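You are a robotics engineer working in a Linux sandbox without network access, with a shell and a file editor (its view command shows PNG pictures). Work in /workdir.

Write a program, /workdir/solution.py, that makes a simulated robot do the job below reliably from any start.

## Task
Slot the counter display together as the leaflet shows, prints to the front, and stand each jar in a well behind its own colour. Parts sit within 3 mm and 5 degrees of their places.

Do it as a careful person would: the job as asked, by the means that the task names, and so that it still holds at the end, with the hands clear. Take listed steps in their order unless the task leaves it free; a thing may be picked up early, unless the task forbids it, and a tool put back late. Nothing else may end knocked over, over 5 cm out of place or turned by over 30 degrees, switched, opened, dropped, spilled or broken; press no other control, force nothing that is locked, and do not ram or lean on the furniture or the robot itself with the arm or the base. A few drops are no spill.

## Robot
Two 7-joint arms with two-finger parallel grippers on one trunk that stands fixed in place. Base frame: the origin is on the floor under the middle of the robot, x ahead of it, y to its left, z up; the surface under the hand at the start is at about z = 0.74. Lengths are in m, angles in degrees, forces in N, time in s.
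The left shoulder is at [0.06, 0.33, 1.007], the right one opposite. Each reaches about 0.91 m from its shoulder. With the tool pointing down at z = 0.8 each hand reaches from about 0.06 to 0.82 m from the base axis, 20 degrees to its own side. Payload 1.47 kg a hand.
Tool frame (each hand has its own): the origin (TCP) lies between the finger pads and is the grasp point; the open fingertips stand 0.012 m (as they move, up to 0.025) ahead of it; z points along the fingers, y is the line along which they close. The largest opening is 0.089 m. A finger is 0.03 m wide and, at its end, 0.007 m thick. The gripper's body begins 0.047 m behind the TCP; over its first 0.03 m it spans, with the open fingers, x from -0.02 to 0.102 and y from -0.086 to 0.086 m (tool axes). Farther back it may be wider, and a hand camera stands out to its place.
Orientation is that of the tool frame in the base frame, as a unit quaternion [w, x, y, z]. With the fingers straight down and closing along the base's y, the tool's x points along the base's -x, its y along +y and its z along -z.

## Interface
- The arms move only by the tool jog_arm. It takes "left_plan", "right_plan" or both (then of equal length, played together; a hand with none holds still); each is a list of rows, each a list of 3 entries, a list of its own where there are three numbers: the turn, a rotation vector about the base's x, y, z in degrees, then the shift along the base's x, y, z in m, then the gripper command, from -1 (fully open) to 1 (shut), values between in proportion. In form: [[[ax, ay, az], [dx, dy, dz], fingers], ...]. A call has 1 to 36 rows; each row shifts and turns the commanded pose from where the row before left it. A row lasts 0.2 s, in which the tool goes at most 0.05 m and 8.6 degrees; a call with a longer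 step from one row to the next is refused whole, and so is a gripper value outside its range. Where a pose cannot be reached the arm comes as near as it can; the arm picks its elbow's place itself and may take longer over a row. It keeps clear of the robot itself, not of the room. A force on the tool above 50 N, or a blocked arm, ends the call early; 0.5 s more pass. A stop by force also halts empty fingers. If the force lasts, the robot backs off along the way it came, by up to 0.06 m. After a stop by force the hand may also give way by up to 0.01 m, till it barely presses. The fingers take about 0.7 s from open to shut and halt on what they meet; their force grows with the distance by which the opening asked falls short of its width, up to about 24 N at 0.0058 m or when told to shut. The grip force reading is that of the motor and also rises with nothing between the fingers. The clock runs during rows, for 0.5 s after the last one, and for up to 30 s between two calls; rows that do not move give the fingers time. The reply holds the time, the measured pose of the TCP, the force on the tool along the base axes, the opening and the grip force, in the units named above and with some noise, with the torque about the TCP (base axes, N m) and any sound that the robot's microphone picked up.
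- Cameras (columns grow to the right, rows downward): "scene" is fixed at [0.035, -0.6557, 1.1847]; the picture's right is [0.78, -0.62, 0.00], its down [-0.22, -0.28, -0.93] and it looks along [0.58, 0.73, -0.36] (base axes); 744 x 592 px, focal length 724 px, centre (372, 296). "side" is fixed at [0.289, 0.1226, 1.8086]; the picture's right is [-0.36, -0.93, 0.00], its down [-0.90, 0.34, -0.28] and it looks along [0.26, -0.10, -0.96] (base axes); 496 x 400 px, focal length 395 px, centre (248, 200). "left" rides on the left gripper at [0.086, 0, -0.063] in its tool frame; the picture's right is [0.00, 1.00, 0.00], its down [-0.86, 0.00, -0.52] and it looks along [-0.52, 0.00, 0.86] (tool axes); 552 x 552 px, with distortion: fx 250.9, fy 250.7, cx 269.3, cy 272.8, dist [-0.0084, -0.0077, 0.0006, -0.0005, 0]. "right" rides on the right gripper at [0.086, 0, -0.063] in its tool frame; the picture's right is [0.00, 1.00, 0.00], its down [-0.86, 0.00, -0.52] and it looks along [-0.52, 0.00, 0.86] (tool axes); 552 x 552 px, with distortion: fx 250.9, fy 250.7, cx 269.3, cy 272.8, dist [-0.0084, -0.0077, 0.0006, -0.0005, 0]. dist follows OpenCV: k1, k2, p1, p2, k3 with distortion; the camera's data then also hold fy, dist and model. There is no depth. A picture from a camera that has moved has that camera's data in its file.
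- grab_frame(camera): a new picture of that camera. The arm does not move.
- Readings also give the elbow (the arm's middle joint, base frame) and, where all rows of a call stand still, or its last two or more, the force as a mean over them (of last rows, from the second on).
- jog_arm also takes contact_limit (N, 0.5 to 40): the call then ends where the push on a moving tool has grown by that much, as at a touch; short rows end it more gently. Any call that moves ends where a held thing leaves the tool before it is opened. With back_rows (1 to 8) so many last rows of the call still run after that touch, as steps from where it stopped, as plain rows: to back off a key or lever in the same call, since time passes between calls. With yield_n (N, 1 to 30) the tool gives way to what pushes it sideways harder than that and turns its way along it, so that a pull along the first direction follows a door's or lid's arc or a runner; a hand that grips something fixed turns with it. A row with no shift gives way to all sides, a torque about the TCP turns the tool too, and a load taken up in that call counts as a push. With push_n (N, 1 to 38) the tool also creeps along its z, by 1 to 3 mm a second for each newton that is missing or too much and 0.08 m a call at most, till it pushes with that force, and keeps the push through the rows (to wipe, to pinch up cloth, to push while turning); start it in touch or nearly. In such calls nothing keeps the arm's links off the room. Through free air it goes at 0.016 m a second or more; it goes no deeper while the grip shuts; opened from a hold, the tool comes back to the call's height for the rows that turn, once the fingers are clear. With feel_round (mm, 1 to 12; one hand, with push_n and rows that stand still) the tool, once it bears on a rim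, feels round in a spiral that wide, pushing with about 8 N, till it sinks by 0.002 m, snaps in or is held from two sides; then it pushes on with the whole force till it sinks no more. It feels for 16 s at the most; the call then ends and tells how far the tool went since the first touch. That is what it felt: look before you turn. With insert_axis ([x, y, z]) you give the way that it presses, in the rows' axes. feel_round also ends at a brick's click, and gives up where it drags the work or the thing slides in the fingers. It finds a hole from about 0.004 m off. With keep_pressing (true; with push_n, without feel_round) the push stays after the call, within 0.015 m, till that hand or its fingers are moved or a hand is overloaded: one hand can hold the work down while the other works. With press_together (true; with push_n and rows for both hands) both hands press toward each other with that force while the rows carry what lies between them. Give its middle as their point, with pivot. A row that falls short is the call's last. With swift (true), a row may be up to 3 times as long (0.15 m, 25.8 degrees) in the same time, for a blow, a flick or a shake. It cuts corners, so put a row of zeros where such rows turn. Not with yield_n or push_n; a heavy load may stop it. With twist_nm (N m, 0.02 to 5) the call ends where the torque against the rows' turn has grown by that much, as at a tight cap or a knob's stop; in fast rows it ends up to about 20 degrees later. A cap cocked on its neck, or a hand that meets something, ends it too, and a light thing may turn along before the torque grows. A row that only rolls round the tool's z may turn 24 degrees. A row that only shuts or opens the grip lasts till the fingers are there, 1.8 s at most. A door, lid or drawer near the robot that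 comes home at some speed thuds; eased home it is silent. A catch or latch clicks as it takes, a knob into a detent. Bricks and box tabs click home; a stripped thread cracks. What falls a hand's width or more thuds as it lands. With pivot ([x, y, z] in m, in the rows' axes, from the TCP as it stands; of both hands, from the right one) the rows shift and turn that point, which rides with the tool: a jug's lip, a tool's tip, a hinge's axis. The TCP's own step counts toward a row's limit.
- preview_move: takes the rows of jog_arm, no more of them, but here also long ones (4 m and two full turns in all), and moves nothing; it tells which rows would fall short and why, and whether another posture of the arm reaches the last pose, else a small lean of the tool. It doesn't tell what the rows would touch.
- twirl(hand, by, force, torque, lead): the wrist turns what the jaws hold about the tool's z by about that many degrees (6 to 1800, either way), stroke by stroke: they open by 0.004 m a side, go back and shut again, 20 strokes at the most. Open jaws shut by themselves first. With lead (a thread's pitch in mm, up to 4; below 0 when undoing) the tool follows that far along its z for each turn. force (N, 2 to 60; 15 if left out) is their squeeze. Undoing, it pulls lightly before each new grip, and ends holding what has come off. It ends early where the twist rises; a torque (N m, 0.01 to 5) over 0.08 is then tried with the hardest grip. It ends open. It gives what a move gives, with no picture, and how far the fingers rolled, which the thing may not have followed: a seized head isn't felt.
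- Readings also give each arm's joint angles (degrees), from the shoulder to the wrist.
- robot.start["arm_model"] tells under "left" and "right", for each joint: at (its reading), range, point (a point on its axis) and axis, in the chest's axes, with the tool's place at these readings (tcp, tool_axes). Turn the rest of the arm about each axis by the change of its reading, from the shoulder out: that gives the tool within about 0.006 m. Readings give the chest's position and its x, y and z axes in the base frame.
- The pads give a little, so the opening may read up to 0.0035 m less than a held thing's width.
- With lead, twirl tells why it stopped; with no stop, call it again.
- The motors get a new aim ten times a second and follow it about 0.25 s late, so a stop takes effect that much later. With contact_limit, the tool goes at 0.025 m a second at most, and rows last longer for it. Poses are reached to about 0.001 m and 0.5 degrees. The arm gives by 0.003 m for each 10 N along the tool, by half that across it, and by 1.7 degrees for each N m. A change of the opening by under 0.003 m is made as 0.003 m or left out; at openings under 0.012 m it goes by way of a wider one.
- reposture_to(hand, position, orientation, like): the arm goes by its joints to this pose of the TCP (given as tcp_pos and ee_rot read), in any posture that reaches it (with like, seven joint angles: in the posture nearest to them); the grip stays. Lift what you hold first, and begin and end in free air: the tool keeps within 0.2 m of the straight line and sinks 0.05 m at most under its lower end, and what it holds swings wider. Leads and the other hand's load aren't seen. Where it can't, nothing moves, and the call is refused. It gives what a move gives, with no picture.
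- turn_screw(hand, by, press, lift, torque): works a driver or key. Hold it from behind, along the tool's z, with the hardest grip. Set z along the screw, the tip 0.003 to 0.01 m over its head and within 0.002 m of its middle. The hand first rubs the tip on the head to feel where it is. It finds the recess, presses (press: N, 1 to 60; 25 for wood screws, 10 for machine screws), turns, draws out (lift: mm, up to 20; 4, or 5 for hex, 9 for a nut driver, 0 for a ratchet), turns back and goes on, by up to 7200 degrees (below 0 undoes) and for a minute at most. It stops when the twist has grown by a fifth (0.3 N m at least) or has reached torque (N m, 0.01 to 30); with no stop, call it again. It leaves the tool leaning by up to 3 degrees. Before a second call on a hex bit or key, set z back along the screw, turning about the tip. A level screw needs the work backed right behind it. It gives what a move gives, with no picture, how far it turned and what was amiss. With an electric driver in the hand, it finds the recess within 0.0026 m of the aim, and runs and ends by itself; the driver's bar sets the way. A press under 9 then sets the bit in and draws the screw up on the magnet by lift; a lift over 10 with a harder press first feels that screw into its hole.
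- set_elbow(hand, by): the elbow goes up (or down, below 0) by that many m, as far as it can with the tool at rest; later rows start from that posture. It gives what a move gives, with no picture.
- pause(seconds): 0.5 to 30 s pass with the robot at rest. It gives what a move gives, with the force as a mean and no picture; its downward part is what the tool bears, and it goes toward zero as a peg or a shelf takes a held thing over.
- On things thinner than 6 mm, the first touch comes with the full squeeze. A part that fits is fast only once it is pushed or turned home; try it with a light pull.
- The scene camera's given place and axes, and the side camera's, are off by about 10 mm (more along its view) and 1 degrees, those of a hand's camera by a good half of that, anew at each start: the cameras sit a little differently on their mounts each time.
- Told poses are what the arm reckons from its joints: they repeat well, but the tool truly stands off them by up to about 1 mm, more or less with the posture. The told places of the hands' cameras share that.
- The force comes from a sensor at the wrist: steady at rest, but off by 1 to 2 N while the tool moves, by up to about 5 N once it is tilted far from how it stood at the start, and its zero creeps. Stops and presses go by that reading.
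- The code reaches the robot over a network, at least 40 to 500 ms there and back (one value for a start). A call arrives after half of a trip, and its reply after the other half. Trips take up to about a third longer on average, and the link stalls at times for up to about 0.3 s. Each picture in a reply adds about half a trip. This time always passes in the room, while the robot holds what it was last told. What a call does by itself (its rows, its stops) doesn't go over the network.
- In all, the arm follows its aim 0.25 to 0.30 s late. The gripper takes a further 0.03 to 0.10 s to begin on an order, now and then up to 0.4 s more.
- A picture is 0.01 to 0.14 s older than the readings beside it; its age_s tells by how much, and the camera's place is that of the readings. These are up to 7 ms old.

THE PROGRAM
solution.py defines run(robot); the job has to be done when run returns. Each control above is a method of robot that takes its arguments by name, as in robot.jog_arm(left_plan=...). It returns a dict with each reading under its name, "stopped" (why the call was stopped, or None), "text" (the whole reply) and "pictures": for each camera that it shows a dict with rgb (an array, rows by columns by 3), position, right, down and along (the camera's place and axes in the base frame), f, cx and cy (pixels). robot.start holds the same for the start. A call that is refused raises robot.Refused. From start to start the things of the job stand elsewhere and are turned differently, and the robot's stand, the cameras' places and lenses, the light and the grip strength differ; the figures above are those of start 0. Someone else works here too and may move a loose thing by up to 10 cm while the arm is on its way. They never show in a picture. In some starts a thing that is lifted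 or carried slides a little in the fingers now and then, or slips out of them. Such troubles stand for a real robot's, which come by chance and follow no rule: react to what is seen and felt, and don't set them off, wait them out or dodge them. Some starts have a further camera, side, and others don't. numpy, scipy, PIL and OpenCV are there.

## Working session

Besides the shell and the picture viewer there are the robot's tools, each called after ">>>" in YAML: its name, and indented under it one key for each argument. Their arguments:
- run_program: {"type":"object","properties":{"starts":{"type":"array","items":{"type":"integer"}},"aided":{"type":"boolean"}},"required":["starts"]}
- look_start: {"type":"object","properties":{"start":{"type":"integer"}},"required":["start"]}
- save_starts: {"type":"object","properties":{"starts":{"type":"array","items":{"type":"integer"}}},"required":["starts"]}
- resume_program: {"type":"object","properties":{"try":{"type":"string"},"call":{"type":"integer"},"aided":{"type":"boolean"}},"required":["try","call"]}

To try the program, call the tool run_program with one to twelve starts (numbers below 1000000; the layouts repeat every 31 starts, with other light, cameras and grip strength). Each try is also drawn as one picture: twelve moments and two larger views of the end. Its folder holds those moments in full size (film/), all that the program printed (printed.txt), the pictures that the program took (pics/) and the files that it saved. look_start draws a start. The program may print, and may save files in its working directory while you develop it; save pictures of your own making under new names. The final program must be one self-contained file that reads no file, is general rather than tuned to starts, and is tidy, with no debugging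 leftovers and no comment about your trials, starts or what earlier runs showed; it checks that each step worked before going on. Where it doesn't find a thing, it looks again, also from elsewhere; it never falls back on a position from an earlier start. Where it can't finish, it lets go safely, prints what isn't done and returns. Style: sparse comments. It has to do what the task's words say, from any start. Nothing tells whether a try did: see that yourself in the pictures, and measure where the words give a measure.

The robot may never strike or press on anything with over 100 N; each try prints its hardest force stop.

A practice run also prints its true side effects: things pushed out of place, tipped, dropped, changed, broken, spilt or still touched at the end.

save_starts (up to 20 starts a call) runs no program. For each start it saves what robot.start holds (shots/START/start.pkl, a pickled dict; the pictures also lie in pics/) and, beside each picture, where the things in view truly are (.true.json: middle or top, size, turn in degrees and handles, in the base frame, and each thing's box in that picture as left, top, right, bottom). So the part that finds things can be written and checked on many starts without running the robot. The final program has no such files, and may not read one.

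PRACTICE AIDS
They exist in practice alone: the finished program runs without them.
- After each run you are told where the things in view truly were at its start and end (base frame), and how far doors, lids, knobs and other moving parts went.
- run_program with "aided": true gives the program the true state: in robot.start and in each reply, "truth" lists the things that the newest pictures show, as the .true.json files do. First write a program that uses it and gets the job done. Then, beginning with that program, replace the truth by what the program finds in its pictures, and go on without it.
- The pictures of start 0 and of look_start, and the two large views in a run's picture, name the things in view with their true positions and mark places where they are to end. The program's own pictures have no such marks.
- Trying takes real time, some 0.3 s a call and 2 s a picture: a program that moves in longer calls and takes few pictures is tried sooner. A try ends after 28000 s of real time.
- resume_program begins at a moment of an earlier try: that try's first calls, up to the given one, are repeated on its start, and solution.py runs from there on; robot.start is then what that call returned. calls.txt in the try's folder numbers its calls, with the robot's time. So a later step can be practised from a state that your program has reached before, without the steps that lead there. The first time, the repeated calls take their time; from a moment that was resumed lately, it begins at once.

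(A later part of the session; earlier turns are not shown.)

```bash
cd /workdir; ls; cat cfg.json; wc -l src/*.py; cat build.sh; cat ed.py
```

```text
ba.py
build.sh
cfg.json
dev.py
e1.py
e10.py
e11.py
e12.py
e13.py
e14.py
e15.py
e16.py
e17.py
e2.py
e3.py
e4.py
e5.py
e6.py
e7.py
e8.py
e9.py
ed.py
ev.sh
explib.py
fv.py
harness.py
kin.py
lg.sh
lr.sh
meas.py
old
pics
proto.py
rec.pkl
runs
shots
solution.py
src
start0
t1.py
t10.py
t11.py
t12.py
t13.py
t14.py
t15.py
t16.py
t17.py
t18.py
t19.py
t2.py
t20.py
t21.py
t22.py
t23.py
t24.py
t25.py
t26.py
t27.py
t28.py
t29.py
t3.py
t30.py
t31.py
t4.py
t5.py
t6.py
t7.py
t8.py
t9.py
tools.py
v
{"drop":{"all":[8,9,10]},"steps":11,"ends":1,"knock":["3","5"],"seed":7}
   248 src/a_shapes.py
   410 src/b_vision.py
   318 src/c_motion.py
   360 src/d_grasps.py
   312 src/e_cell.py
   421 src/f_job.py
  2069 total
#!/bin/bash
cd /workdir
cat src/[a-z]_*.py > solution.py
[ "$1" = dev ] && cat harness.py >> solution.py
python3 -c "import solution" && rm -f log.txt
A,B,C,D,E,F=['/workdir/src/'+n+'.py' for n in('a_shapes','b_vision','c_motion','d_grasps','e_cell','f_job')]
H='/workdir/harness.py'
def sub(f,a,b,n=1):
    s=open(f).read(); assert s.count(a)>=1,(f,a); assert n==0 or s.count(a)==1,('many',f,a); open(f,'w').write(s.replace(a,b))
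```

```bash
cd /workdir; cat src/a_shapes.py src/b_vision.py
```

```text
"""Slots the counter display together and stocks it. Lengths are in mm, angles in degrees."""
import collections
import contextlib
import functools
import itertools
from collections import namedtuple

import cv2
import numpy as np
from scipy import ndimage
from scipy.spatial.transform import Rotation

X, Y, Z = np.eye(3)
DARK, PRINT, WHITE = range(3)
HUES = {"pine": 138, "lemon": 50, "rose": 330, "lake": 222}
CROSS_BOARDS = ("back", "header", "riser", "front")
TABLE = 740.0
BASE_THICK, GROOVE_DEPTH, SPAN = 20.0, 14.0, 110.0
DECK_THICK, WELL_DEPTH, WELL_RADIUS, WELLS = 15.0, 11.0, 19.7, (78.0, 26.0, -26.0, -78.0)
JAR_RADIUS, JAR_HEIGHT, JAR_BAND, JAR_CAP = 18.0, 57.0, (11.5, 19.7), 44.3


class Trouble(Exception):
    """A step did not work out."""


def pose(p=(0, 0, 0), turn=(0, 0, 0)):
    T = np.eye(4)
    T[:3, :3] = cv2.Rodrigues(np.radians(np.array(turn, float)))[0]
    T[:3, 3] = p
    return T


def inv(T):
    return np.linalg.inv(T)


def apply(T, points):
    return np.asarray(points, float) @ T[:3, :3].T + T[:3, 3]


def shifted(T, d):
    return pose(d) @ T


def turn_of(R):
    return Rotation.from_matrix(R[:3, :3]).as_rotvec(degrees=True)


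def offset(A, B):
    """Shift and turn, in A's axes, that lead from A to B."""
    D = inv(A) @ B
    return np.r_[D[:3, 3], turn_of(D)]


def unit(v):
    return v / np.maximum(np.linalg.norm(v, axis=-1, keepdims=True), 1e-9)


def facing(p, z, y):
    """The frame at p with this z, and its y as near to the given one as can be."""
    T = pose(p)
    T[:3, 2] = unit(np.array(z, float))
    T[:3, 0] = unit(np.cross(y, T[:3, 2]))
    T[:3, 1] = np.cross(T[:3, 2], T[:3, 0])
    return T


def gap(A, B):
    """Distance and angle between two poses."""
    d = offset(A, B)
    return np.linalg.norm(d[:3]), np.linalg.norm(d[3:])


def box(x, y, z, frame=np.eye(4)):
    lo, hi = np.sort([x, y, z], axis=1).T
    return frame @ pose((lo + hi) / 2), (hi - lo) / 2


def mirrored(half):
    return half + [(-u, v) for u, v in half[::-1]]


def rectangle(u, v, du, dv):
    return [(u - du, v - dv), (u + du, v - dv), (u + du, v + dv), (u - du, v + dv)]


def circle(u, v, r, n=28):
    return [(u + r * np.cos(a), v + r * np.sin(a)) for a in np.arange(n) * 2 * np.pi / n]


def skin(boxes, step):
    """Points on the surfaces of boxes."""
    points = []
    for T, half in boxes:
        axes = [np.linspace(-h, h, int(np.ceil(2 * h / step)) + 1) for h in half]
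        grid = np.stack(np.meshgrid(*axes), -1).reshape(-1, 3)
        points.append(apply(T, grid[(np.abs(grid) >= half - 1e-6).any(1)]))
    return np.vstack(points)


class Shape:
    """Edges to look for, each between two faces, and boxes that fill the solid."""

    def __init__(self, boxes):
        self.boxes = boxes
        self.points = skin(boxes, 9)
        self.middle = np.average([T[:3, 3] for T, _ in boxes], 0, [half.prod() for _, half in boxes])
        self.rows, self.long_edges = np.zeros((0, 22)), []

    def edge(self, a, b, face_a, face_b):
        """A face is (normal, direction into it, tone, width)."""
        length = np.linalg.norm(b - a)
        n = max(2, int(length / 4))
        faces = np.hstack([*face_a, *face_b])
        rows = [np.r_[a + (b - a) * (k + 0.7) / (n + 0.4), (b - a) / length, faces] for k in range(n)]
        self.rows = np.vstack([self.rows, rows])
        if length > 120:
            self.long_edges.append(facing((a + b) / 2, b - a, face_a[0]))

    def prism(self, outline, u, v, depth, tones, wall=WHITE, flat=False):
        """The outline runs anticlockwise round the solid in (u, v) and is drawn out along u x v."""
        w = np.cross(u, v)
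        corners = [a * u + b * v for a, b in outline]
        thick = depth[1] - depth[0]
        sides = []
        for a, b in zip(corners, corners[1:] + corners[:1]):
            along, length = unit(b - a), np.linalg.norm(b - a)
            normal = np.cross(along, w)
            sides.append((a, along, normal, length))
            for d, sign, cap in zip(depth, (-1, 1), tones):
                if cap is None or length < 4.5 and len(corners) < 28:
                    continue
                other = (sign * w, normal, wall, 10) if flat else (normal, -sign * w, wall, thick)
                self.edge(a + d * w, b + d * w, (sign * w, -normal, cap, 10), other)
        for (_, t0, n0, l0), (a, t1, n1, l1) in zip(sides[-1:] + sides, sides):
            if not flat and None not in tones and t0 @ t1 < 0.9:
                self.edge(a + depth[0] * w, a + depth[1] * w, (n0, -t0, wall, l0), (n1, t1, wall, l1))
        return self


def base_shape():
    shape = Shape([box((-93.3, 96.7), (-130, 130), (-BASE_THICK, 0))])
    shape.prism(rectangle(1.7, 0, 95, 130), X, Y, (-BASE_THICK, 0), (None, PRINT), DARK)
    for y in (SPAN, -SPAN):
        shape.prism(rectangle(0, y, 86.1, 4)[::-1], X, Y, (-GROOVE_DEPTH, 0), (None, PRINT), DARK)
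    shape.prism([(-47.1, -11), (-47.1, 11), (-61.8, 0)], X, Y, (0, 0), (None, WHITE), PRINT, flat=True)
    return shape


def side_shape():
    outline = [(-84, 0), (84, 0), (84, 134), (73.5, 134), (71, 131.5), (71, 54), (65, 54), (65, 86.5),
               (62.5, 89), (47, 89), (47, 99), (44, 102), (26, 102), (23, 99), (23, 89), (7.5, 89),
               (5, 86.5), (5, 54), (-1, 54), (-1, 86.5), (-3.5, 89), (-11, 89), (-11, 44), (-26.5, 44),
               (-26.5, 54), (-29.5, 57), (-47.5, 57), (-50.5, 54), (-50.5, 44), (-65, 44), (-67.5, 41.5),
               (-67.5, 28.5), (-73.5, 28.5), (-73.5, 41.5), (-76, 44), (-84, 44)]
    columns = [(-84, 84, 28.5), (-84, -73.5, 44), (-67.5, 84, 44), (-50.5, -26.5, 57), (-11, 84, 54),
               (-11, -1, 89), (5, 65, 89), (23, 47, 102), (71, 84, 134)]
    shape = Shape([box((a, b), (-2.5, 2.5), (0, top)) for a, b, top in columns])
    return shape.prism(outline, X, Z, (-2.5, 2.5), (PRINT, PRINT))


def cross_shape(height, slot, face=PRINT, ear=0):
    half = [(104.5, 0), (107, 2.5), (107, slot), (113, slot), (113, 2.5), (115.5, 0), (125, 0), (125, height + ear)]
    spans = [(-107, 107, 0, height), (-125, 125, slot, height), (113, 125, 0, height), (-125, -113, 0, height)]
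    if ear:
        half += [(105, height + ear), (101, height + ear - 4), (101, height)]
        spans += [(101, 125, height, height + ear), (-125, -101, height, height + ear)]
    shape = Shape([box((-2.5, 2.5), (a, b), (lo, hi)) for a, b, lo, hi in spans])
    shape.prism(mirrored(half), Y, Z, (-2.5, 2.5), (face, WHITE))
    if face == WHITE:
        for y in WELLS:
            shape.prism(rectangle(y, 21.5, 23, 13.5)[::-1], Y, Z, (-2.5, -2.5), (WHITE, None), PRINT, flat=True)
    return shape


def arch(y):
    return 91 - 20 * (y / 100) ** 2


def header_shape():
    boxes = [box((-2.5, 2.5), (y - 10, y + 10), (16, arch(abs(y) + 2) - 0.5)) for y in range(-90, 91, 20)]
    boxes += [box((x, 2 * x), (y - 9, y + 9), (0, 26)) for x in (-3, 3) for y in (-61, 61)]
    outline = [(-100, 16), (100, 16)] + [(y, arch(y)) for y in range(100, -101, -20)]
    shape = Shape(boxes).prism(outline, Y, Z, (-2.5, 2.5), (PRINT, WHITE))
    for y in (-61, 61):
        shape.prism(rectangle(y, 13, 9, 13), Y, Z, (-6, -6), (WHITE, None), PRINT, flat=True)
    return shape


def deck_shape():
    walls = np.sort([-125, 125, *np.add.outer(WELLS, (-WELL_RADIUS, WELL_RADIUS)).ravel()]).reshape(-1, 2)
    shape = Shape([box((-27, 27), (-125, 125), (0, DECK_THICK - WELL_DEPTH)),
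                   *(box((s * WELL_RADIUS, s * 27), (-125, 125), (0, DECK_THICK)) for s in (1, -1)),
                   *(box((-27, 27), wall, (0, DECK_THICK)) for wall in walls)])
    shape.prism(rectangle(0, 0, 27, 125), X, Y, (0, DECK_THICK), (WHITE, WHITE))
    for y in (SPAN, -SPAN):
        shape.prism(rectangle(0, y, 12.8, 3.3)[::-1], X, Y, (0, DECK_THICK), (WHITE, WHITE), DARK, flat=True)
    for y in WELLS:
        shape.prism(circle(0, y, WELL_RADIUS, 14)[::-1], X, Y, (0, DECK_THICK), (None, WHITE), DARK, flat=True)
    return shape


def jar_shape():
    c, s = JAR_RADIUS * np.cos(np.pi / 8), JAR_RADIUS * np.sin(np.pi / 8)
    return Shape([box((-c, c), (-s, s), (0, JAR_HEIGHT), pose(turn=(0, 0, a))) for a in (0, 45, 90, 135)])


def finger_reach(opening):
    """How far the fingertips stand ahead of the TCP."""
    return 24.7 - 13 * (max(0.0, opening - 30) / 59) ** 2


def gripper_boxes(opening):
    """The hand in its tool frame; the camera comes last."""
    tip, gap = finger_reach(opening), opening / 2
    knuckle = np.array([np.interp(opening, (0, 44, 89), v) for v in ((54, 73, 87), (-36, -47, -66))])
    boxes = [box((-23, 23), (-55, 55), (-43, -70)), box((-32, 32), (-54, 54), (-70, -110)),
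             box((-38, 38), (-50, 50), (-110, -175)), box((-42, 42), (-42, 42), (-175, -280)),
             box((-61, -32), (-22, 22), (-80, -118))]
    for s in (1, -1):
        boxes += [box((-16, 16), (s * gap, s * (gap + 7)), (tip, tip - 12)),
                  box((-16, 16), (s * gap, s * (gap + 14)), (tip - 12, tip - 40)),
                  box((-15, 15), (s * (gap + 1), s * (gap + 18)), (tip - 40, -45))]
        joint = np.array([gap + 17, tip - 38])
        d = knuckle - joint
        frame = pose((0, s * joint[0], joint[1]), (np.degrees(np.arctan2(d[1], s * d[0])), 0, 0))
        boxes += [box((-8, 8), (0, np.linalg.norm(d)), (0, -12 * s), frame),
                  box((-8, 8), (s * 40, s * knuckle[0]), (knuckle[1], knuckle[1] - 10))]
    return boxes + [box((-14, 14), (-14, 14), (2, -26), pose((86, 0, -63), (0, -31, 0)))]


SHAPES = {"base": base_shape(), "side": side_shape(), "deck": deck_shape(), "header": header_shape(),
          "back": cross_shape(153.5, 40, ear=11.5), "riser": cross_shape(89, 40),
          "front": cross_shape(44, 14.5, WHITE), "jar": jar_shape()}


class Thing:
    def __init__(self, kind, T, colour=None):
        self.kind, self.T, self.colour = kind, T, colour
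        self.shape = SHAPES[kind]
        self.places, self.placed = [], None  # where it has rested; the step that it has done

    def boxes(self):
        return [(self.T @ T, half) for T, half in self.shape.boxes]

    def upright(self):
        return self.T[2, 2] > np.cos(np.radians(6))


NOMINAL_MOUNT = pose((86, 0, -63), (0, -31.1, 0)) @ pose(turn=(0, 0, 90))


def hidden(points, eye, boxes):
    """Whether a box stands between each point and the eye."""
    out = np.zeros(len(points), bool)
    if not len(points):
        return out
    rays = points - eye
    centres = np.array([T[:3, 3] for T, _ in boxes]) - eye
    radii = np.linalg.norm([half for _, half in boxes], axis=1)
    along = np.clip(centres @ rays.T / (rays ** 2).sum(1), 0, 1)
    nearest = np.linalg.norm(along[..., None] * rays - centres[:, None], axis=2).min(1)
    for T, half in itertools.compress(boxes, nearest < radii):
        o = (eye - T[:3, 3]) @ T[:3, :3]
        d = rays @ T[:3, :3] + 1e-9
        a, b = (-half - o) / d, (half - o) / d
        enter, leave = np.minimum(a, b).max(1), np.maximum(a, b).min(1)
        out |= (enter < leave) & (enter < 1) & (leave > 0)
    return out


def sample(image, px):
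    m = px.reshape(-1, 2).astype(np.float32)
    n = len(m)
    m = np.vstack([m, np.zeros((-n % 512 or 512, 2), np.float32)]).reshape(-1, 512, 2)
    values = cv2.remap(image, m[..., 0], m[..., 1], cv2.INTER_LINEAR, borderMode=cv2.BORDER_REPLICATE)
    return values.reshape(-1, *image.shape[2:])[:n].reshape(px.shape[:-1] + image.shape[2:])


def hue_match(rgb, colour):
    """Chroma where the hue is that of the colour, else zero."""
    hsv = cv2.cvtColor(rgb.astype(np.float32), cv2.COLOR_RGB2HSV)
    away = np.abs((hsv[..., 0] - HUES[colour] + 180) % 360 - 180)
    return np.clip((34 - away) / 16, 0, 1) * hsv[..., 1] * hsv[..., 2]


class View:
    """A hand camera's picture. `hands` are boxes of the grippers that may stand in it."""

    def __init__(self, picture, tool, mount, hands):
        self.tool, self.mount, self.hands = tool, mount, hands
        self.error = np.eye(4)
        self.f = np.array([picture["f"], picture.get("fy", picture["f"])])
        self.centre = np.array([picture["cx"], picture["cy"]]) - 0.5
        self.dist = picture.get("dist", np.zeros(5))
        rgb = cv2.GaussianBlur(picture["rgb"].astype(np.float32), (0, 0), 0.6)
        pale = rgb[rgb.min(2) >= np.percentile(rgb.min(2), 93)].mean(0)
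        self.rgb = rgb * (pale.mean() / (pale + 0.01) * 220 / max(60.0, np.percentile(rgb.mean(2), 99))).astype(np.float32)
        self.size = np.array(rgb.shape[1::-1])
        self.layers = {}

    @property
    def camera(self):
        return self.tool @ self.error @ self.mount.T

    def layer(self, name):
        if name not in self.layers:
            r, g, b = cv2.split(self.rgb)
            if name == "white":
                self.layers[name] = self.rgb.min(2)
            elif name == "teal":
                self.layers[name] = 0.7 * g + 0.3 * b - r
            elif name == "bright":
                self.layers[name] = g
            else:
                self.layers[name] = hue_match(self.rgb, name)
        return self.layers[name]

    def project(self, points):
        P = apply(inv(self.camera), points)
        x, y = np.moveaxis(np.clip(P[..., :2] / np.maximum(P[..., 2:], 1), -2, 2), -1, 0)
        k1, k2, p1, p2, k3 = self.dist
        r = x * x + y * y
        s = 1 + r * (k1 + r * (k2 + r * k3))
        bent = np.stack([x * s + 2 * p1 * x * y + p2 * (r + 2 * x * x),
                         y * s + 2 * p2 * x * y + p1 * (r + 2 * y * y)], -1)
        return np.where(P[..., 2:] > 10, bent * self.f + self.centre, -1e3)

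    def inside(self, px, margin=4):
        return ((px > margin) & (px < self.size - 1 - margin)).all(-1)

    def on_plane(self, px, z):
        K = np.array([[self.f[0], 0, self.centre[0]], [0, self.f[1], self.centre[1]], [0, 0, 1]])
        n = cv2.undistortPoints(np.array(px, float).reshape(-1, 1, 2), K, np.array(self.dist))[:, 0]
        rays = np.c_[n, np.ones(len(n))] @ self.camera[:3, :3].T
        eye = self.camera[:3, 3]
        return eye + rays * (z - eye[2]) / rays[:, 2:]


def solid_edges(thing, eye, focal):
    """Edge points that face the eye: place, tangent, the side on which a layer is higher, that layer, a lift."""
    rows = thing.shape.rows
    P, sight = rows[:, :3], eye - rows[:, :3]
    reach = np.linalg.norm(sight, axis=1)
    across = unit(np.cross(rows[:, 3:6], sight))
    up, faces = thing.T[2, :3], []
    for f in (rows[:, 6:14], rows[:, 14:22]):
        width = np.abs((f[:, 3:6] * across).sum(1)) * f[:, 7] * focal / reach
        shine = f[:, 6] + 1.5 * (f[:, :3] @ up > 0.6)
        faces.append(((f[:, :3] * sight).sum(1) > 0, width > 1.8, shine))
    (seen_a, wide_a, shine_a), (seen_b, wide_b, shine_b) = faces
    both = seen_a & seen_b
    face = np.where(np.where(both, shine_a > shine_b, seen_a)[:, None], rows[:, 6:14], rows[:, 14:22])
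    keep = np.where(both, wide_a & wide_b & (shine_a != shine_b), seen_a & wide_a | seen_b & wide_b)
    keep &= (face[:, 6] > DARK) & (face[:, :3] @ up > -0.5)
< truncated lines 357-374 >
...bearing + a), 0])
        for z in (*np.arange(JAR_BAND[0] + 1.5, JAR_BAND[1] - 1, 2), *np.arange(JAR_CAP + 1.5, JAR_HEIGHT - 2, 1.5)):
            rows.append((radius * out + z * Z, Z, -out, thing.colour, out))
    return tuple(np.array(column) for column in zip(*rows))


class Edges:
    """The edge points of a thing that a view should show."""

    def __init__(self, view, thing, things):
        self.view, self.thing = view, thing
        eye = view.camera[:3, 3]
        local = apply(inv(thing.T), eye)
        P, along, high, layer, lift = (jar_edges(thing, local) if thing.kind == "jar"
                                       else solid_edges(thing, local, view.f[0]))
        px = view.project(apply(thing.T, P))
        keep = view.inside(px)
        blockers = view.hands + [b for t in {thing, *things} for b in t.boxes()]
        keep[keep] = ~hidden(apply(thing.T, (P + lift)[keep]), eye, blockers)
        px = px[keep]
        self.P, self.layer = P[keep], layer[keep]
        tangent = unit(view.project(apply(thing.T, self.P + 0.1 * along[keep])) - px)
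        normal = tangent[:, ::-1] * (1, -1)
        side = view.project(apply(thing.T, self.P + 0.1 * high[keep])) - px
        self.normal = normal * np.sign((normal * side).sum(1))[:, None]

    def read(self, px):
        """The layers at pixels px[..., point, 2]."""
        values = np.zeros(px.shape[:-1], np.float32)
        for name in set(self.layer):
            values[..., self.layer == name] = sample(self.view.layer(name), px[..., self.layer == name, :])
        return values

    def scores(self, poses, width, count=150):
        """How well the edges show for each pose, from -0.5 to 1."""
        pick = np.unique(np.linspace(0, len(self.P) - 1, count).astype(int))
        px = self.view.project(np.einsum("kij,nj->kni", poses[:, :3, :3], self.P[pick]) + poses[:, None, :3, 3])
        rise = np.zeros(px.shape[:-1], np.float32)
        for name in set(self.layer[pick]):
            these = self.layer[pick] == name
            image = cv2.GaussianBlur(self.view.layer(name), (0, 0), 0.5 * width)
            step = width * self.normal[pick][these]
            rise[:, these] = sample(image, px[:, these] + step) - sample(image, px[:, these] - step)
        return (np.clip(rise / 25, -0.5, 1) * self.view.inside(px)).mean(1)

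    def find(self, span):
        """Looks across each edge for the step in its layer."""
        px = self.view.project(apply(self.thing.T, self.P))
        steps = np.arange(-span - 1.5, span + 1.6, 0.5)
        line = px + steps[:, None, None] * self.normal
        beside = self.normal[:, ::-1] * (0.8, -0.8)
        profile = (self.read(line - beside) + self.read(line) + self.read(line + beside)) / 3
        slope, at = profile[4:] - profile[:-4], steps[2:-2]
        left, mid, right = slope[:-2], slope[1:-1], slope[2:]
        merit = np.where((mid >= left) & (mid > right), np.minimum(mid, 60), 0)
        k = (merit * np.exp(-0.7 * (at[1:-1, None] / span) ** 2)).argmax(0)
        n = np.arange(len(px))
        left, mid, right = left[k, n], mid[k, n], right[k, n]
        shift = at[1:-1][k] + 0.25 * (right - left) / np.maximum(2 * mid - left - right, 1e-3)
        self.weight = np.clip((merit[k, n] - 5) / 12, 0, 1)
        self.found = px + np.where(self.weight > 0, shift, 0)[:, None] * self.normal

    def misses(self):
        return ((self.view.project(apply(self.thing.T, self.P)) - self.found) * self.normal).sum(1)

    def slopes(self, frame):
        """Change of the misses as the points shift and turn with a frame."""
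        world = apply(self.thing.T, self.P)
        camera = self.view.camera
        P = apply(inv(camera), world)
        n = self.normal * self.view.f / P[:, 2:]
        pull = np.c_[n, -(n * P[:, :2]).sum(1) / P[:, 2]] @ camera[:3, :3].T @ frame[:3, :3]
        return np.c_[pull, np.radians(np.cross(apply(inv(frame), world), pull))]


class Mount:
    def __init__(self):
        self.T = NOMINAL_MOUNT.copy()


def fit(views, targets, things, spans=(4, 2.5, 1.5), arm_error=None, mounts=(), priors=None, slack=1):
    """Moves things, and cameras if asked, till the edges match.

    targets maps each thing to how far it may be off in its own axes (None: it stays).
    Returns for each the share of its edge points that were found within slack pixels, and their number.
    """
    free = [(t, "T", np.array(s, float)) for t, s in targets.items() if s is not None]
    free += [(m, "T", np.array([7, 7, 7, 0.7, 0.7, 0.7])) for m in mounts]
    free += [(v, "error", np.array(arm_error, float)) for v in views if arm_error is not None]
    start = [np.eye(4) if key == "error" else (priors or {}).get(item, item.T) for item, key, _ in free]
    column = {item: slice(6 * i, 6 * i + 6) for i, (item, _, _) in enumerate(free)}
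    stiffness = np.hstack([np.maximum(s, 1e-3) ** -2.0 for _, _, s in free] or [[]])
    for span in spans:
        sets = [e for e in (Edges(v, t, things) for v in views for t in targets) if len(e.P)]
        for e in sets:
            e.find(span)
        for _ in range(4 if free else 0):
            H = np.diag(stiffness)
            g = stiffness * np.hstack([offset(T, getattr(item, key)) for T, (item, key, _) in zip(start, free)])
            for e in sets:
                J = np.zeros((len(e.P), len(g)))
                for item, frame, sign in ((e.thing, e.thing.T, 1), (e.view.mount, e.view.camera, -1),
                                          (e.view, e.view.tool @ e.view.error, -1)):
                    if item in column:
                        J[:, column[item]] = sign * e.slopes(frame)
                r = e.misses()
                w = e.weight / (1 + (r / (0.3 * span)) ** 2) / (0.5 + 0.2 * span) ** 2
                H += J.T @ (J * w[:, None])
                g += J.T @ (w * r)
            step = -np.linalg.solve(H, g)
            for item, key, _ in free:
                d = step[column[item]]
                setattr(item, key, getattr(item, key) @ pose(d[:3], d[3:]))
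    result = {}
    for thing in targets:
        hits = np.hstack([(e.weight > 0.2) & (np.abs(e.misses()) < slack) for e in sets if e.thing is thing] or [[]])
        result[thing] = (hits.mean() if len(hits) else 0.0, len(hits))
    return result


def nearby(T, ranges, about=(0, 0, 0)):
    """Poses round T. ranges maps an axis (0-2 shift, 3-5 turn) to (extent, step)."""
    axes = [np.arange(-ranges[i][0], ranges[i][0] + 1e-6, ranges[i][1]) if i in ranges else [0.0] for i in range(6)]
    d = np.stack(np.meshgrid(*axes), -1).reshape(-1, 6)
    D = np.tile(np.eye(4), (len(d), 1, 1))
    D[:, :3, :3] = Rotation.from_rotvec(d[:, 3:], degrees=True).as_matrix()
    D[:, :3, 3] = d[:, :3]
    return T @ pose(about) @ D @ inv(pose(about))


def search(views, thing, things, poses, width, count=150):
    """Moves the thing to the pose at which its edges show best."""
    sets = [e for e in (Edges(v, thing, things) for v in views) if len(e.P) > 8]
    if not sets:
        return 0.0
    chunks = np.array_split(poses, 1 + len(poses) // 3000)
    total = np.average([np.hstack([e.scores(c, width, count) for c in chunks]) for e in sets], 0,
                       [np.sqrt(len(e.P)) for e in sets])
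    thing.T = poses[total.argmax()]
    return total.max()


def sweep(views, thing, rests, centre, extent, count=6, cell=2.0):
    """Likely poses of a thing round a centre, from its outline seen from above. rests are ways it may stand."""
    pad = 86
    nx, ny = (int(e / cell) for e in extent)
    grid = np.stack(np.meshgrid(centre[0] + cell * np.arange(-nx - pad, nx + pad + 1),
                                centre[1] + cell * np.arange(-ny - pad, ny + pad + 1), indexing="ij"), -1)
    probes = collections.defaultdict(list)
    for k, rest in enumerate(rests):
        eye = apply(inv(rest), (0, 0, 1e4))
        P, _, high, layer, _ = jar_edges(thing, eye) if thing.kind == "jar" else solid_edges(thing, eye, 1e4)
        P, high = apply(rest, P), unit(high @ rest[:3, :3].T * (1, 1, 0))
        for i in np.unique(np.linspace(0, len(P) - 1, 64).astype(int)):
            probes[layer[i], 4 * round(P[i, 2] / 4)].append((k, P[i] + 2.4 * high[i], P[i] - 3 * high[i]))

    def window(image, p):
        i, j = np.round(p[:2] / cell).astype(int) + pad
        return image[i:i + 2 * nx + 1, j:j + 2 * ny + 1]

    total, seen = np.zeros((2, len(rests), 2 * nx + 1, 2 * ny + 1), np.float32)
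    for ((name, z), pairs), view in itertools.product(probes.items(), views):
        px = view.project(np.dstack([grid, np.full(grid.shape[:2], z)])[::2, ::2])
        px = cv2.resize(px.astype(np.float32), None, fx=2, fy=2)
        px = (px[:-1, :-1] + px[1:, 1:]) / 2
        image = cv2.remap(view.layer(name), px[..., 0], px[..., 1], cv2.INTER_LINEAR)
        image[~view.inside(px)] = np.nan
        for k, high, low in pairs:
            rise = np.clip((window(image, high) - window(image, low)) / 40, -0.5, 1)
            valid = np.isfinite(rise)
            total[k] += np.where(valid, rise, 0)
            seen[k] += valid
    scores = total / (seen + 45)
    best, which = np.max(scores, 0), np.argmax(scores, 0)
    found = []
    for _ in range(count):
        i, j = np.unravel_index(best.argmax(), best.shape)
        if best[i, j] < 0.1:
            break
        found.append(shifted(rests[which[i, j]], (*grid[i + pad, j + pad], 0)))
        along = 25 if thing.kind not in ("jar", "side") else 7
        across = 25 if thing.kind == "side" else 7
        best[max(0, i - across):i + across + 1, max(0, j - along):j + along + 1] = -1
    return found


def edge_cloud(views, heights):
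    """Points on the edges in the first view, at the heights where the views from beside it agree."""
    first = views[0]
    px = np.argwhere(cv2.Canny(np.clip(first.rgb, 0, 255).astype(np.uint8), 40, 90))[:, ::-1].astype(float)
    px = px[~hidden(first.on_plane(px, heights[-1]), first.camera[:3, 3], first.hands)][::1 + len(px) // 9000]
    patch = np.array([(i, j) for i in (-2, 0, 2) for j in (-2, 0, 2)] + [(1, 0), (-1, 0), (0, 1), (0, -1)])
    wanted, costs = sample(first.rgb, px[:, None] + patch), []
    for z in heights:
        P, cost = first.on_plane(px, z), []
        for view in views[1:]:
            d = sample(view.rgb, view.project(P)[:, None] + patch) - wanted
            cost.append(np.abs(d - 0.7 * d.mean(1, keepdims=True)).mean((1, 2)))
        costs.append(np.minimum(cost, 16).mean(0))
    costs = np.array(costs)
    k, n = np.clip(costs.argmin(0), 1, len(heights) - 2), np.arange(len(px))
    below, least, above = costs[k - 1, n], costs[k, n], costs[k + 1, n]
    z = heights[k] + (heights[1] - heights[0]) * 0.5 * (below - above) / np.maximum(below + above - 2 * least, 1e-3)
    good = (least < np.minimum(below, above)) & (least < 0.62 * np.median(costs, 0))
    return first.on_plane(px[good], z[good, None])


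def straight_runs(cloud, count):
    """Frames whose z lies along the longest rows of points."""
    random = np.random.default_rng(0)
    for _ in range(count):
        if len(cloud) < 20:
            return
        a, b = cloud[random.integers(len(cloud), size=(2, 2500))]
        length = np.linalg.norm(b - a, axis=1)
        a, along, length = (v[(length > 30) & (length < 250)] for v in (a, unit(b - a), length))
        t = along @ cloud.T - (along * a).sum(1)[:, None]
        off = (cloud ** 2).sum(1) - 2 * a @ cloud.T + (a ** 2).sum(1)[:, None] - t ** 2
        off[(t < 0) | (t > length[:, None])] = np.inf
        if not len(off):
            return
        row = off[((off < 2.5 ** 2).sum(1) - 0.4 * (off < 7 ** 2).sum(1)).argmax()] < 2.5 ** 2
        middle = cloud[row].mean(0)
        yield facing(middle, np.linalg.svd(cloud[row] - middle, full_matrices=False)[2][0], Z + 0.01 * X)
        cloud = cloud[~row]


def outline_poses(shape, cloud, count, cell=2.0):
    """Poses that lay a shape's edges on the points, the best first."""
    corner = cloud.min(0, initial=1e4) - 5 * cell
    cells = ((cloud - corner) / cell).astype(int)
    near = np.zeros(cells.max(0, initial=0) + 6, np.float32)
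    near[tuple(cells.T)] = 1
    near = np.minimum(ndimage.gaussian_filter(near, 1.2) * 16, 1)
    near -= ndimage.uniform_filter(near, 9)
    P = shape.rows[::1 + len(shape.rows) // 150, :3].astype(np.float32)
    scored = []
    for line, edge, flip in itertools.product(straight_runs(cloud, 18), shape.long_edges, (0, 180)):
        poses = nearby(line, {2: (80, 4), 5: (180, 6)}) @ pose(turn=flip * X) @ inv(edge)
        M = ((poses[:, :3] - np.c_[np.zeros((3, 3)), corner]) / cell).astype(np.float32)
        cells = (M[:, :, :3] @ P.T + M[:, :, 3:]).astype(np.int32)
        score = near.ravel()[np.ravel_multi_index(cells.swapaxes(0, 1), near.shape, "clip")].mean(1)
        lowest = corner[2] + cell * cells[:, 2].min(1)
        score = score * np.interp(lowest - TABLE, (-8, -3, 25, 45), (0, 1, 1, 0.75))  # most things reach the table
        scored.append((score.max(), poses[score.argmax()]))
    found = []
    for _, T in sorted(scored, key=lambda pair: -pair[0]):
        if all(np.any(np.greater(gap(T, other), (10, 10))) for other in found):
            found.append(T)
    return found[:count]


def jar_poses(views, thing, things, cloud, count):
    """Poses of a jar where points of its colour crowd together, the best first."""
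    view = views[0]
    cloud = cloud[sample(cv2.dilate(view.layer(thing.colour), np.ones((5, 5))), view.project(cloud)) > 35]
    axes = [pose(turn=(0, 0, a))[:3, :3] @ pose(turn=(0, tilt, 0))[:3, 2]
            for tilt, n in ((0, 1), (20, 8), (45, 16), (68, 20), (90, 30), (115, 18), (150, 8), (180, 1))
            for a in np.arange(n) * 360 / n]
    for _ in range(count):
        near = np.linalg.norm(cloud[:, None] - cloud, axis=2) < 36
        if near.sum(1).max(initial=0) < 12:
            return
        crowd = near[near.sum(1).argmax()]
        centre = cloud[crowd].mean(0)
        centre += 10 * unit(centre - view.camera[:3, 3])
        cloud, scored = cloud[~crowd], []
        for axis in axes:
            thing.T = facing(centre, axis, X + 0.37 * Y) @ pose(-thing.shape.middle)
            poses = nearby(thing.T, {0: (10, 5), 1: (10, 5), 2: (20, 4)})
            scored.append((search([views[0], *views[2::2]], thing, things, poses, 3, 50), thing.T))
        yield from (T for _, T in sorted(scored, key=lambda pair: -pair[0])[:3])


def print_shows(thing, views, things):
    """Whether a cross board's coloured face is where its pose has it."""
    agree, blockers = [], [b for t in things for b in t.boxes()]
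    for view in views:
        eye = view.camera[:3, 3]
        rear = apply(inv(thing.T), eye)[0] > 0
        P = apply(thing.T, [(4 if rear else -4, y, z) for y in range(-90, 91, 6) for z in (28, 33)])
        px = view.project(P)
        rgb = sample(view.rgb, px[view.inside(px) & ~hidden(P, eye, view.hands + blockers)])
        agree += list((rgb.min(1) > 0.8 * rgb.max(1)) == rear)
    return 2 * sum(agree) >= len(agree)
```

```bash
cd /workdir; cat src/c_motion.py; sed -n 104,128p src/b_vision.py
```

```text
class Arm:
    """Joint model of one arm, in radians."""

    def __init__(self, model, chest):
        self.at, self.limits = np.radians(model["at"]), np.radians(model["range"])
        self.limits[5, 0] = np.radians(12)  # keeps the wrist from flipping over
        self.limits[6] += np.radians((-14, 14))  # the elbow swings to make up for the last joint
        self.points = np.array(model["point"]) * 1e3 + chest
        self.axes = unit(np.array(model["axis"]))
        self.tool = pose(np.array(model["tcp"]) * 1e3 + chest, turn_of(np.array(model["tool_axes"]).T))
        self.shoulder, elbow, wrist = self.points[[1, 3, 5]]
        self.length = np.linalg.norm(elbow - self.shoulder) + np.linalg.norm(wrist - elbow)
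        local = apply(inv(self.tool), wrist)
        self.back, self.aside = -local[2], np.hypot(*local[:2])

    def spare(self, T):
        """How much further the wrist could stretch."""
        s = (self.shoulder - T[:3, 3]) @ T[:3, :3]
        return self.length - np.hypot(s[2] + self.back, np.hypot(*s[:2]) - self.aside)

    def frames(self, q):
        F, points, axes = np.eye(4), [], []
        for point, axis, angle in zip(self.points, self.axes, q - self.at):
            points.append(apply(F, point))
            axes.append(F[:3, :3] @ axis)
            step = pose(turn=np.degrees(angle) * axis)
            step[:3, 3] = point - step[:3, :3] @ point
            F = F @ step
        return F @ self.tool, np.array(points), np.array(axes)

    def solve(self, T, seed=None):
        """Joint angles with the elbow up, or None. The last joint may lie past its range."""
        q = seed
        if seed is None:
            d = T[:3, 3] - self.back * T[:3, 2] - self.shoulder
            q = np.array([np.arctan2(d[1], d[0]) * self.axes[0, 2], 0.3, 0, 1.6, 0, 1.2, 0])
            F, _, axes = self.frames(q)
            q[6] = np.arctan2(np.cross(F[:3, 1], T[:3, 1]) @ axes[6], F[:3, 1] @ T[:3, 1])
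        for i in range(50):
            F, points, axes = self.frames(q)
            miss = np.r_[T[:3, 3] - F[:3, 3], 250 * cv2.Rodrigues(T[:3, :3] @ F[:3, :3].T)[0].ravel()]
            if (i > 5 or seed is not None) and np.linalg.norm(miss) < 0.5:
                if seed is None:
                    q[6] = (q[6] + np.pi) % (2 * np.pi) - np.pi
                return q
            J = np.vstack([np.cross(axes, F[:3, 3] - points).T, 250 * axes.T])
            inverse = J.T @ np.linalg.inv(J @ J.T + 30 * np.eye(6))
            pull = -q * (0, 0, 0.5, 0, 0.05, 0, 0) * (i < 12 and seed is None)
            step = inverse @ miss + pull - inverse @ (J @ pull)
            q = q + step / max(1, np.abs(step).max() / 0.4)
        return None

    def margin(self, q):
        """Degrees to the nearest joint limit."""
        return -180 if q is None else np.degrees(np.min([q - self.limits[:, 0], self.limits[:, 1] - q]))

    def follow(self, poses, q):
        """Joint angles along poses, or None where they come near a limit."""
        postures, least = [], min(4, self.margin(self.solve(poses[0], q)) - 1)
        for T in poses:
            q = self.solve(T, q)
            if q is None or self.margin(q) < least:
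                return None
            postures.append(q)
        return postures

    def link_boxes(self, q):
        points = self.frames(q)[1]
        return [rod(points[a], points[b], r) for a, b, r in ((1, 3, 60), (3, 5, 52), (5, 6, 45))]

    def bulk(self, q, opening):
        """Boxes round the arm and its hand, with some room to spare."""
        tool = self.frames(q)[0]
        boxes = [(tool @ T, half) for T, half in gripper_boxes(opening)] + self.link_boxes(q)
        return [(T, half + 12) for T, half in boxes]

    def link_points(self, q):
        return skin(self.link_boxes(q)[1:], 36)


def rod(a, b, radius):
    return box((-radius, radius), (-radius, radius), (-radius, np.linalg.norm(b - a) + radius), facing(a, b - a, Y + 0.1))


def between(A, B, share):
    T = pose(turn=share * turn_of(B @ inv(A))) @ A
    T[:3, 3] = A[:3, 3] + share * (B[:3, 3] - A[:3, 3])
    return T


def trace(poses, step=15, turn=6):
    out = [poses[0]]
    for A, B in zip(poses, poses[1:]):
        n = max(1, int(np.ceil(np.max(np.divide(gap(A, B), (step, turn))))))
        out += [between(A, B, k / n) for k in range(1, n + 1)]
    return out


@functools.lru_cache(None)
def gripper_points(opening):
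    boxes = gripper_boxes(opening)
    return np.vstack([skin(boxes[:5], 11), skin(boxes[5:], 6)])


def laden_points(opening, thing, grasp, sag):
    """Points of a hand and its load, in the tool's frame, with room for the load to slide down by a vector."""
    points = apply(grasp, thing.shape.points)
    return np.vstack([gripper_points(round(opening)), points, points - sag])


class Room:
    """Obstacles, for measuring clearances."""

    def __init__(self, things=(), boxes=(), floor=-np.inf):
        self.things, self.boxes, self.floor = things, boxes, floor
        solids = [(b, False) for thing in things if thing.kind != "jar" for b in thing.boxes()]
        solids += [(box((-JAR_RADIUS, JAR_RADIUS), (-JAR_RADIUS, JAR_RADIUS), (0, JAR_HEIGHT), thing.T), True)
                   for thing in things if thing.kind == "jar"]
        self.solids = solids + [(b, False) for b in boxes]
        centres = np.array([T[:3, 3] for (T, _), _ in self.solids]).reshape(-1, 3)
        spreads = np.array([np.abs(T[:3, :3]) @ half for (T, half), _ in self.solids]).reshape(-1, 3)
        self.low, self.high = centres - spreads, centres + spreads

    def plus(self, things, boxes):
        return Room([*self.things, *things], [*self.boxes, *boxes], self.floor)

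    def depths(self, points):
        """Roughly how far each point lies outside everything."""
        least = points[:, 2] - self.floor
        for (T, half), _ in self.solids:
            least = np.minimum(least, (np.abs((points - T[:3, 3]) @ T[:3, :3]) - half).max(1))
        return least

    def clearance(self, points, far=24.0):
        """Least distance of the points from anything, below zero inside it, far at most."""
        P = np.ascontiguousarray(points.T)
        low, high = P.min(1), P.max(1)
        least = min(far, low[2] - self.floor)
        apart = np.maximum(self.low - high, low - self.high).max(1)
        for k in np.argsort(apart):
            if apart[k] >= least or least < -3:
                break
            near = P[:, P[2] < self.high[k, 2] + max(least, 0)]
            if near.size:
                (T, half), is_round = self.solids[k]
                d = np.abs(T[:3, :3].T @ (near - T[:3, 3:]))
                d = np.array([np.hypot(d[0], d[1]), d[2]]) - half[1:, None] if is_round else d - half[:, None]
                depth = d.max(0).min()
                if depth < least:
                    least = min(least, depth if depth < 0 else np.sqrt((np.maximum(d, 0) ** 2).sum(0).min()))
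        return least


def route(arm, room, points, start, goal, need=14.0):
    """The shortest clear way up, across and down for the points that ride with the tool, or None."""
    ends = [(T, min(need, room.clearance(apply(T, points)) - 1)) for T in (start, goal)]
    spare = min(3, arm.spare(start) - 0.1, arm.spare(goal) - 0.1)

    def clear(T):
        limit = min(c + 0.3 * max(0, np.linalg.norm((T - E)[:2, 3]) - 10) for E, c in ends)
        return arm.spare(T) >= spare and room.clearance(apply(T, points)) >= min(need, limit)

    def over(T, z, back):
        return shifted(T, (-back, 0, max(0, z - T[2, 3])))

    low = min(start[2, 3], goal[2, 3])
    ways = [[start, goal]]
    for rise, back in itertools.product((0, 15, 30, 50, 75, 100, 130, 170, 220, 280), (0, 20, 60, 140)):
        a, b = over(start, low + rise, back), over(goal, low + rise, back)
        ways.append([start, a, b, goal])
        if back:
            ways += [[start, over(start, low + rise, 0), b, goal], [start, a, over(goal, low + rise, 0), goal],
                     [start, over(start, low + rise, 0), a, b, over(goal, low + rise, 0), goal]]
    ways.sort(key=lambda way: sum(np.linalg.norm((A - B)[:3, 3]) for A, B in zip(way, way[1:])) + len(way))
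    known = {}

    def leg_clear(A, B):
        key = A.tobytes(), B.tobytes()
        if key not in known:
            steps = trace([A, B])
            known[key] = all(clear(steps[k]) for k in np.argsort(np.arange(len(steps)) % 4, kind="stable"))
        return known[key]

    for way in ways:
        if all(arm.spare(T) >= spare for T in way) and all(leg_clear(A, B) for A, B in zip(way, way[1:])):
            return [B for A, B in zip(way, way[1:]) if max(gap(A, B)) > 0.01]
    return None


def clear_way(arm, room, points, start, joints, goal):
    """A route that the joints can follow with the arm's links clear, or None."""
    way = route(arm, room, points, start, goal)
    postures = way is not None and arm.follow(trace([start, *way], 50, 15), joints)
    return way if postures and all(room.clearance(arm.link_points(q)) > 0 for q in postures[1:]) else None


class Hand:
    def __init__(self, robot, name, readings):
        self.robot, self.name, self.readings = robot, name, readings
        self.side = 1 if name == "left" else -1
        self.arm = Arm(robot.start["arm_model"][name], np.array(robot.start["chest position"]) * 1e3)
        self.mount, self.other = Mount(), None
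        self.aim, self.grip = self.T, -1.0
        self.held, self.hold, self.grasp = None, None, None

    def read(self, what):
        return np.array(self.readings[f"{self.name}_{what}"], float)

    @property
    def T(self):
        w, x, y, z = self.read("ee_rot")
        return pose(self.read("tcp_pos") * 1e3, Rotation.from_quat([x, y, z, w]).as_rotvec(degrees=True))

    @property
    def opening(self):
        return float(self.read("opening")) * 1e3

    @property
    def joints(self):
        return np.radians(self.read("joint angles"))

    def holding(self):
        return self.held is not None and self.opening > self.hold.width - 3.6

    def boxes(self):
        T = self.T
        return [(T @ B, half) for B, half in gripper_boxes(self.opening)]

    def bulk(self):
        return self.arm.bulk(self.joints, self.opening)

    def points(self, sag=0):
        if self.held:
            return laden_points(self.opening, self.held, self.grasp, sag * self.T[2, :3])
        return gripper_points(round(self.opening))

    def take(self, reply):
        self.readings.update({k: v for k, v in reply.items() if k.startswith(("left_", "right_"))})
        if self.held:
            self.held.T = self.T @ self.grasp
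        return reply["stopped"]

    def rows(self, poses):
        return [[turn_of(B @ inv(A)).tolist(), ((B - A)[:3, 3] / 1e3).tolist(), self.grip]
                for A, B in zip(poses, poses[1:])]

    def can(self, way):
        rows = self.rows(trace([self.aim, *way], 400, 60))
        try:
            return "fall short" not in self.robot.preview_move(**{self.name + "_plan": rows})["text"]
        except self.robot.Refused:
            return False

    def jog(self, poses, **options):
        try:
            stopped = self.take(self.robot.jog_arm(**{self.name + "_plan": self.rows(poses)}, **options))
        except self.robot.Refused:
            return False
        astray = stopped or gap(self.T, poses[-1])[0] > 2
        self.aim = self.T if astray else between(poses[-1], self.T, 0.5)
        return not stopped

    def move(self, way, step=30, touch=None):
        """Goes through poses at step mm a row. Returns whether it got there without a stop."""
        poses = [self.aim]
        for T in way:
            poses += trace([poses[-1], T], step, min(7.5, step))[1:] + [T]
        poses.pop()
        options = {"contact_limit": touch} if touch else {}
        if not all(self.jog(poses[k:k + 37], **options) for k in range(0, len(poses) - 1, 36)):
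            return False
        if way and not touch and 2 < gap(self.T, way[-1])[0] < 10:
            self.jog([self.aim, way[-1]])
        distance, angle = gap(self.T, way[-1]) if way else (0, 0)
        return distance < 4 and angle < 2

    def open(self, width, wait=True):
        self.grip = float(np.clip(1 - 2 * width / 88.8, -1, 1))
        if width:
            self.held = None
        if wait:
            self.jog([self.aim] * 3)

    def pinch(self, thing, grip):
        """Shuts the fingers. Returns whether they have the thing."""
        self.open(0)
        if abs(self.opening - grip.width) < 3.6:
            self.held, self.hold, self.grasp = thing, grip, inv(grip.tool)
        return self.held is thing

    def raise_elbow(self):
        with contextlib.suppress(self.robot.Refused):
            self.take(self.robot.set_elbow(hand=self.name, by=0.3))

    def ready(self, roll):
        """A pose out of the way, with the last joint near this angle, and its posture."""
        q = self.arm.solve(facing((370, 410 * self.side, 1090), -Z, Y))
        q[6] = np.clip(roll, -2.6, 2.6)
        return self.arm.frames(q)[0], q

    def reposture(self, T, q):
        x, y, z, w = Rotation.from_matrix(T[:3, :3]).as_quat()
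        try:
            stopped = self.take(self.robot.reposture_to(hand=self.name, position=(T[:3, 3] / 1e3).tolist(),
                                                        orientation=[w, x, y, z], like=np.degrees(q).tolist()))
        except self.robot.Refused:
            return False
        self.aim = self.T if stopped or gap(self.T, T)[0] > 2 else T
        return not stopped

    def look(self):
        picture = self.robot.grab_frame(camera=self.name)["pictures"][self.name]
        axes = np.array([picture["right"], picture["down"], picture["along"]]).T
        tool = pose(self.T[:3, 3], turn_of(axes @ NOMINAL_MOUNT[:3, :3].T))
        blockers = self.boxes()[:-1] + self.other.boxes() + self.other.arm.link_boxes(self.other.joints)[1:]
        return View(picture, tool, self.mount, blockers)
    (seen_a, wide_a, shine_a), (seen_b, wide_b, shine_b) = faces
    both = seen_a & seen_b
    face = np.where(np.where(both, shine_a > shine_b, seen_a)[:, None], rows[:, 6:14], rows[:, 14:22])
    keep = np.where(both, wide_a & wide_b & (shine_a != shine_b), seen_a & wide_a | seen_b & wide_b)
    keep &= (face[:, 6] > DARK) & (face[:, :3] @ up > -0.5)
    beside_dark = both & (np.minimum(rows[:, 12], rows[:, 20]) == DARK)
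    layer = np.where(face[:, 6] == WHITE, "white", np.where(beside_dark, "bright", "teal"))
    return P[keep], rows[keep, 3:6], face[keep, 3:6], layer[keep], (face[:, 3:6] * 0.6 + face[:, :3] * 0.3)[keep]


def jar_edges(thing, eye):
    """Like solid_edges, for the outline of a jar's cap, its label and the band under it."""
    bearing, reach = np.arctan2(eye[1], eye[0]), max(np.hypot(*eye[:2]), JAR_RADIUS + 0.01)
    limb, above = np.arccos(JAR_RADIUS / reach), eye[2] > JAR_HEIGHT
    radius, rows = JAR_RADIUS - 0.3, []
    for a in np.linspace(-np.pi, np.pi, 48, endpoint=False):
        out = np.array([np.cos(bearing + a), np.sin(bearing + a), 0])
        rings = [(JAR_HEIGHT - 1, -out if above else -Z)] if (abs(a) < limb) != above else []
        if abs(a) < limb - 0.3 and limb > 0.6:
            rings += [(JAR_CAP, Z), (JAR_BAND[1], -Z), (JAR_BAND[0], Z)]
        rows += [(radius * out + z * Z, np.cross(Z, out), high, thing.colour, out) for z, high in rings]
    for a in (limb, -limb) if limb > 0.6 else ():
        out = np.array([np.cos(bearing + a), np.sin(bearing + a), 0])
        for z in (*np.arange(JAR_BAND[0] + 1.5, JAR_BAND[1] - 1, 2), *np.arange(JAR_CAP + 1.5, JAR_HEIGHT - 2, 1.5)):
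            rows.append((radius * out + z * Z, Z, -out, thing.colour, out))
```

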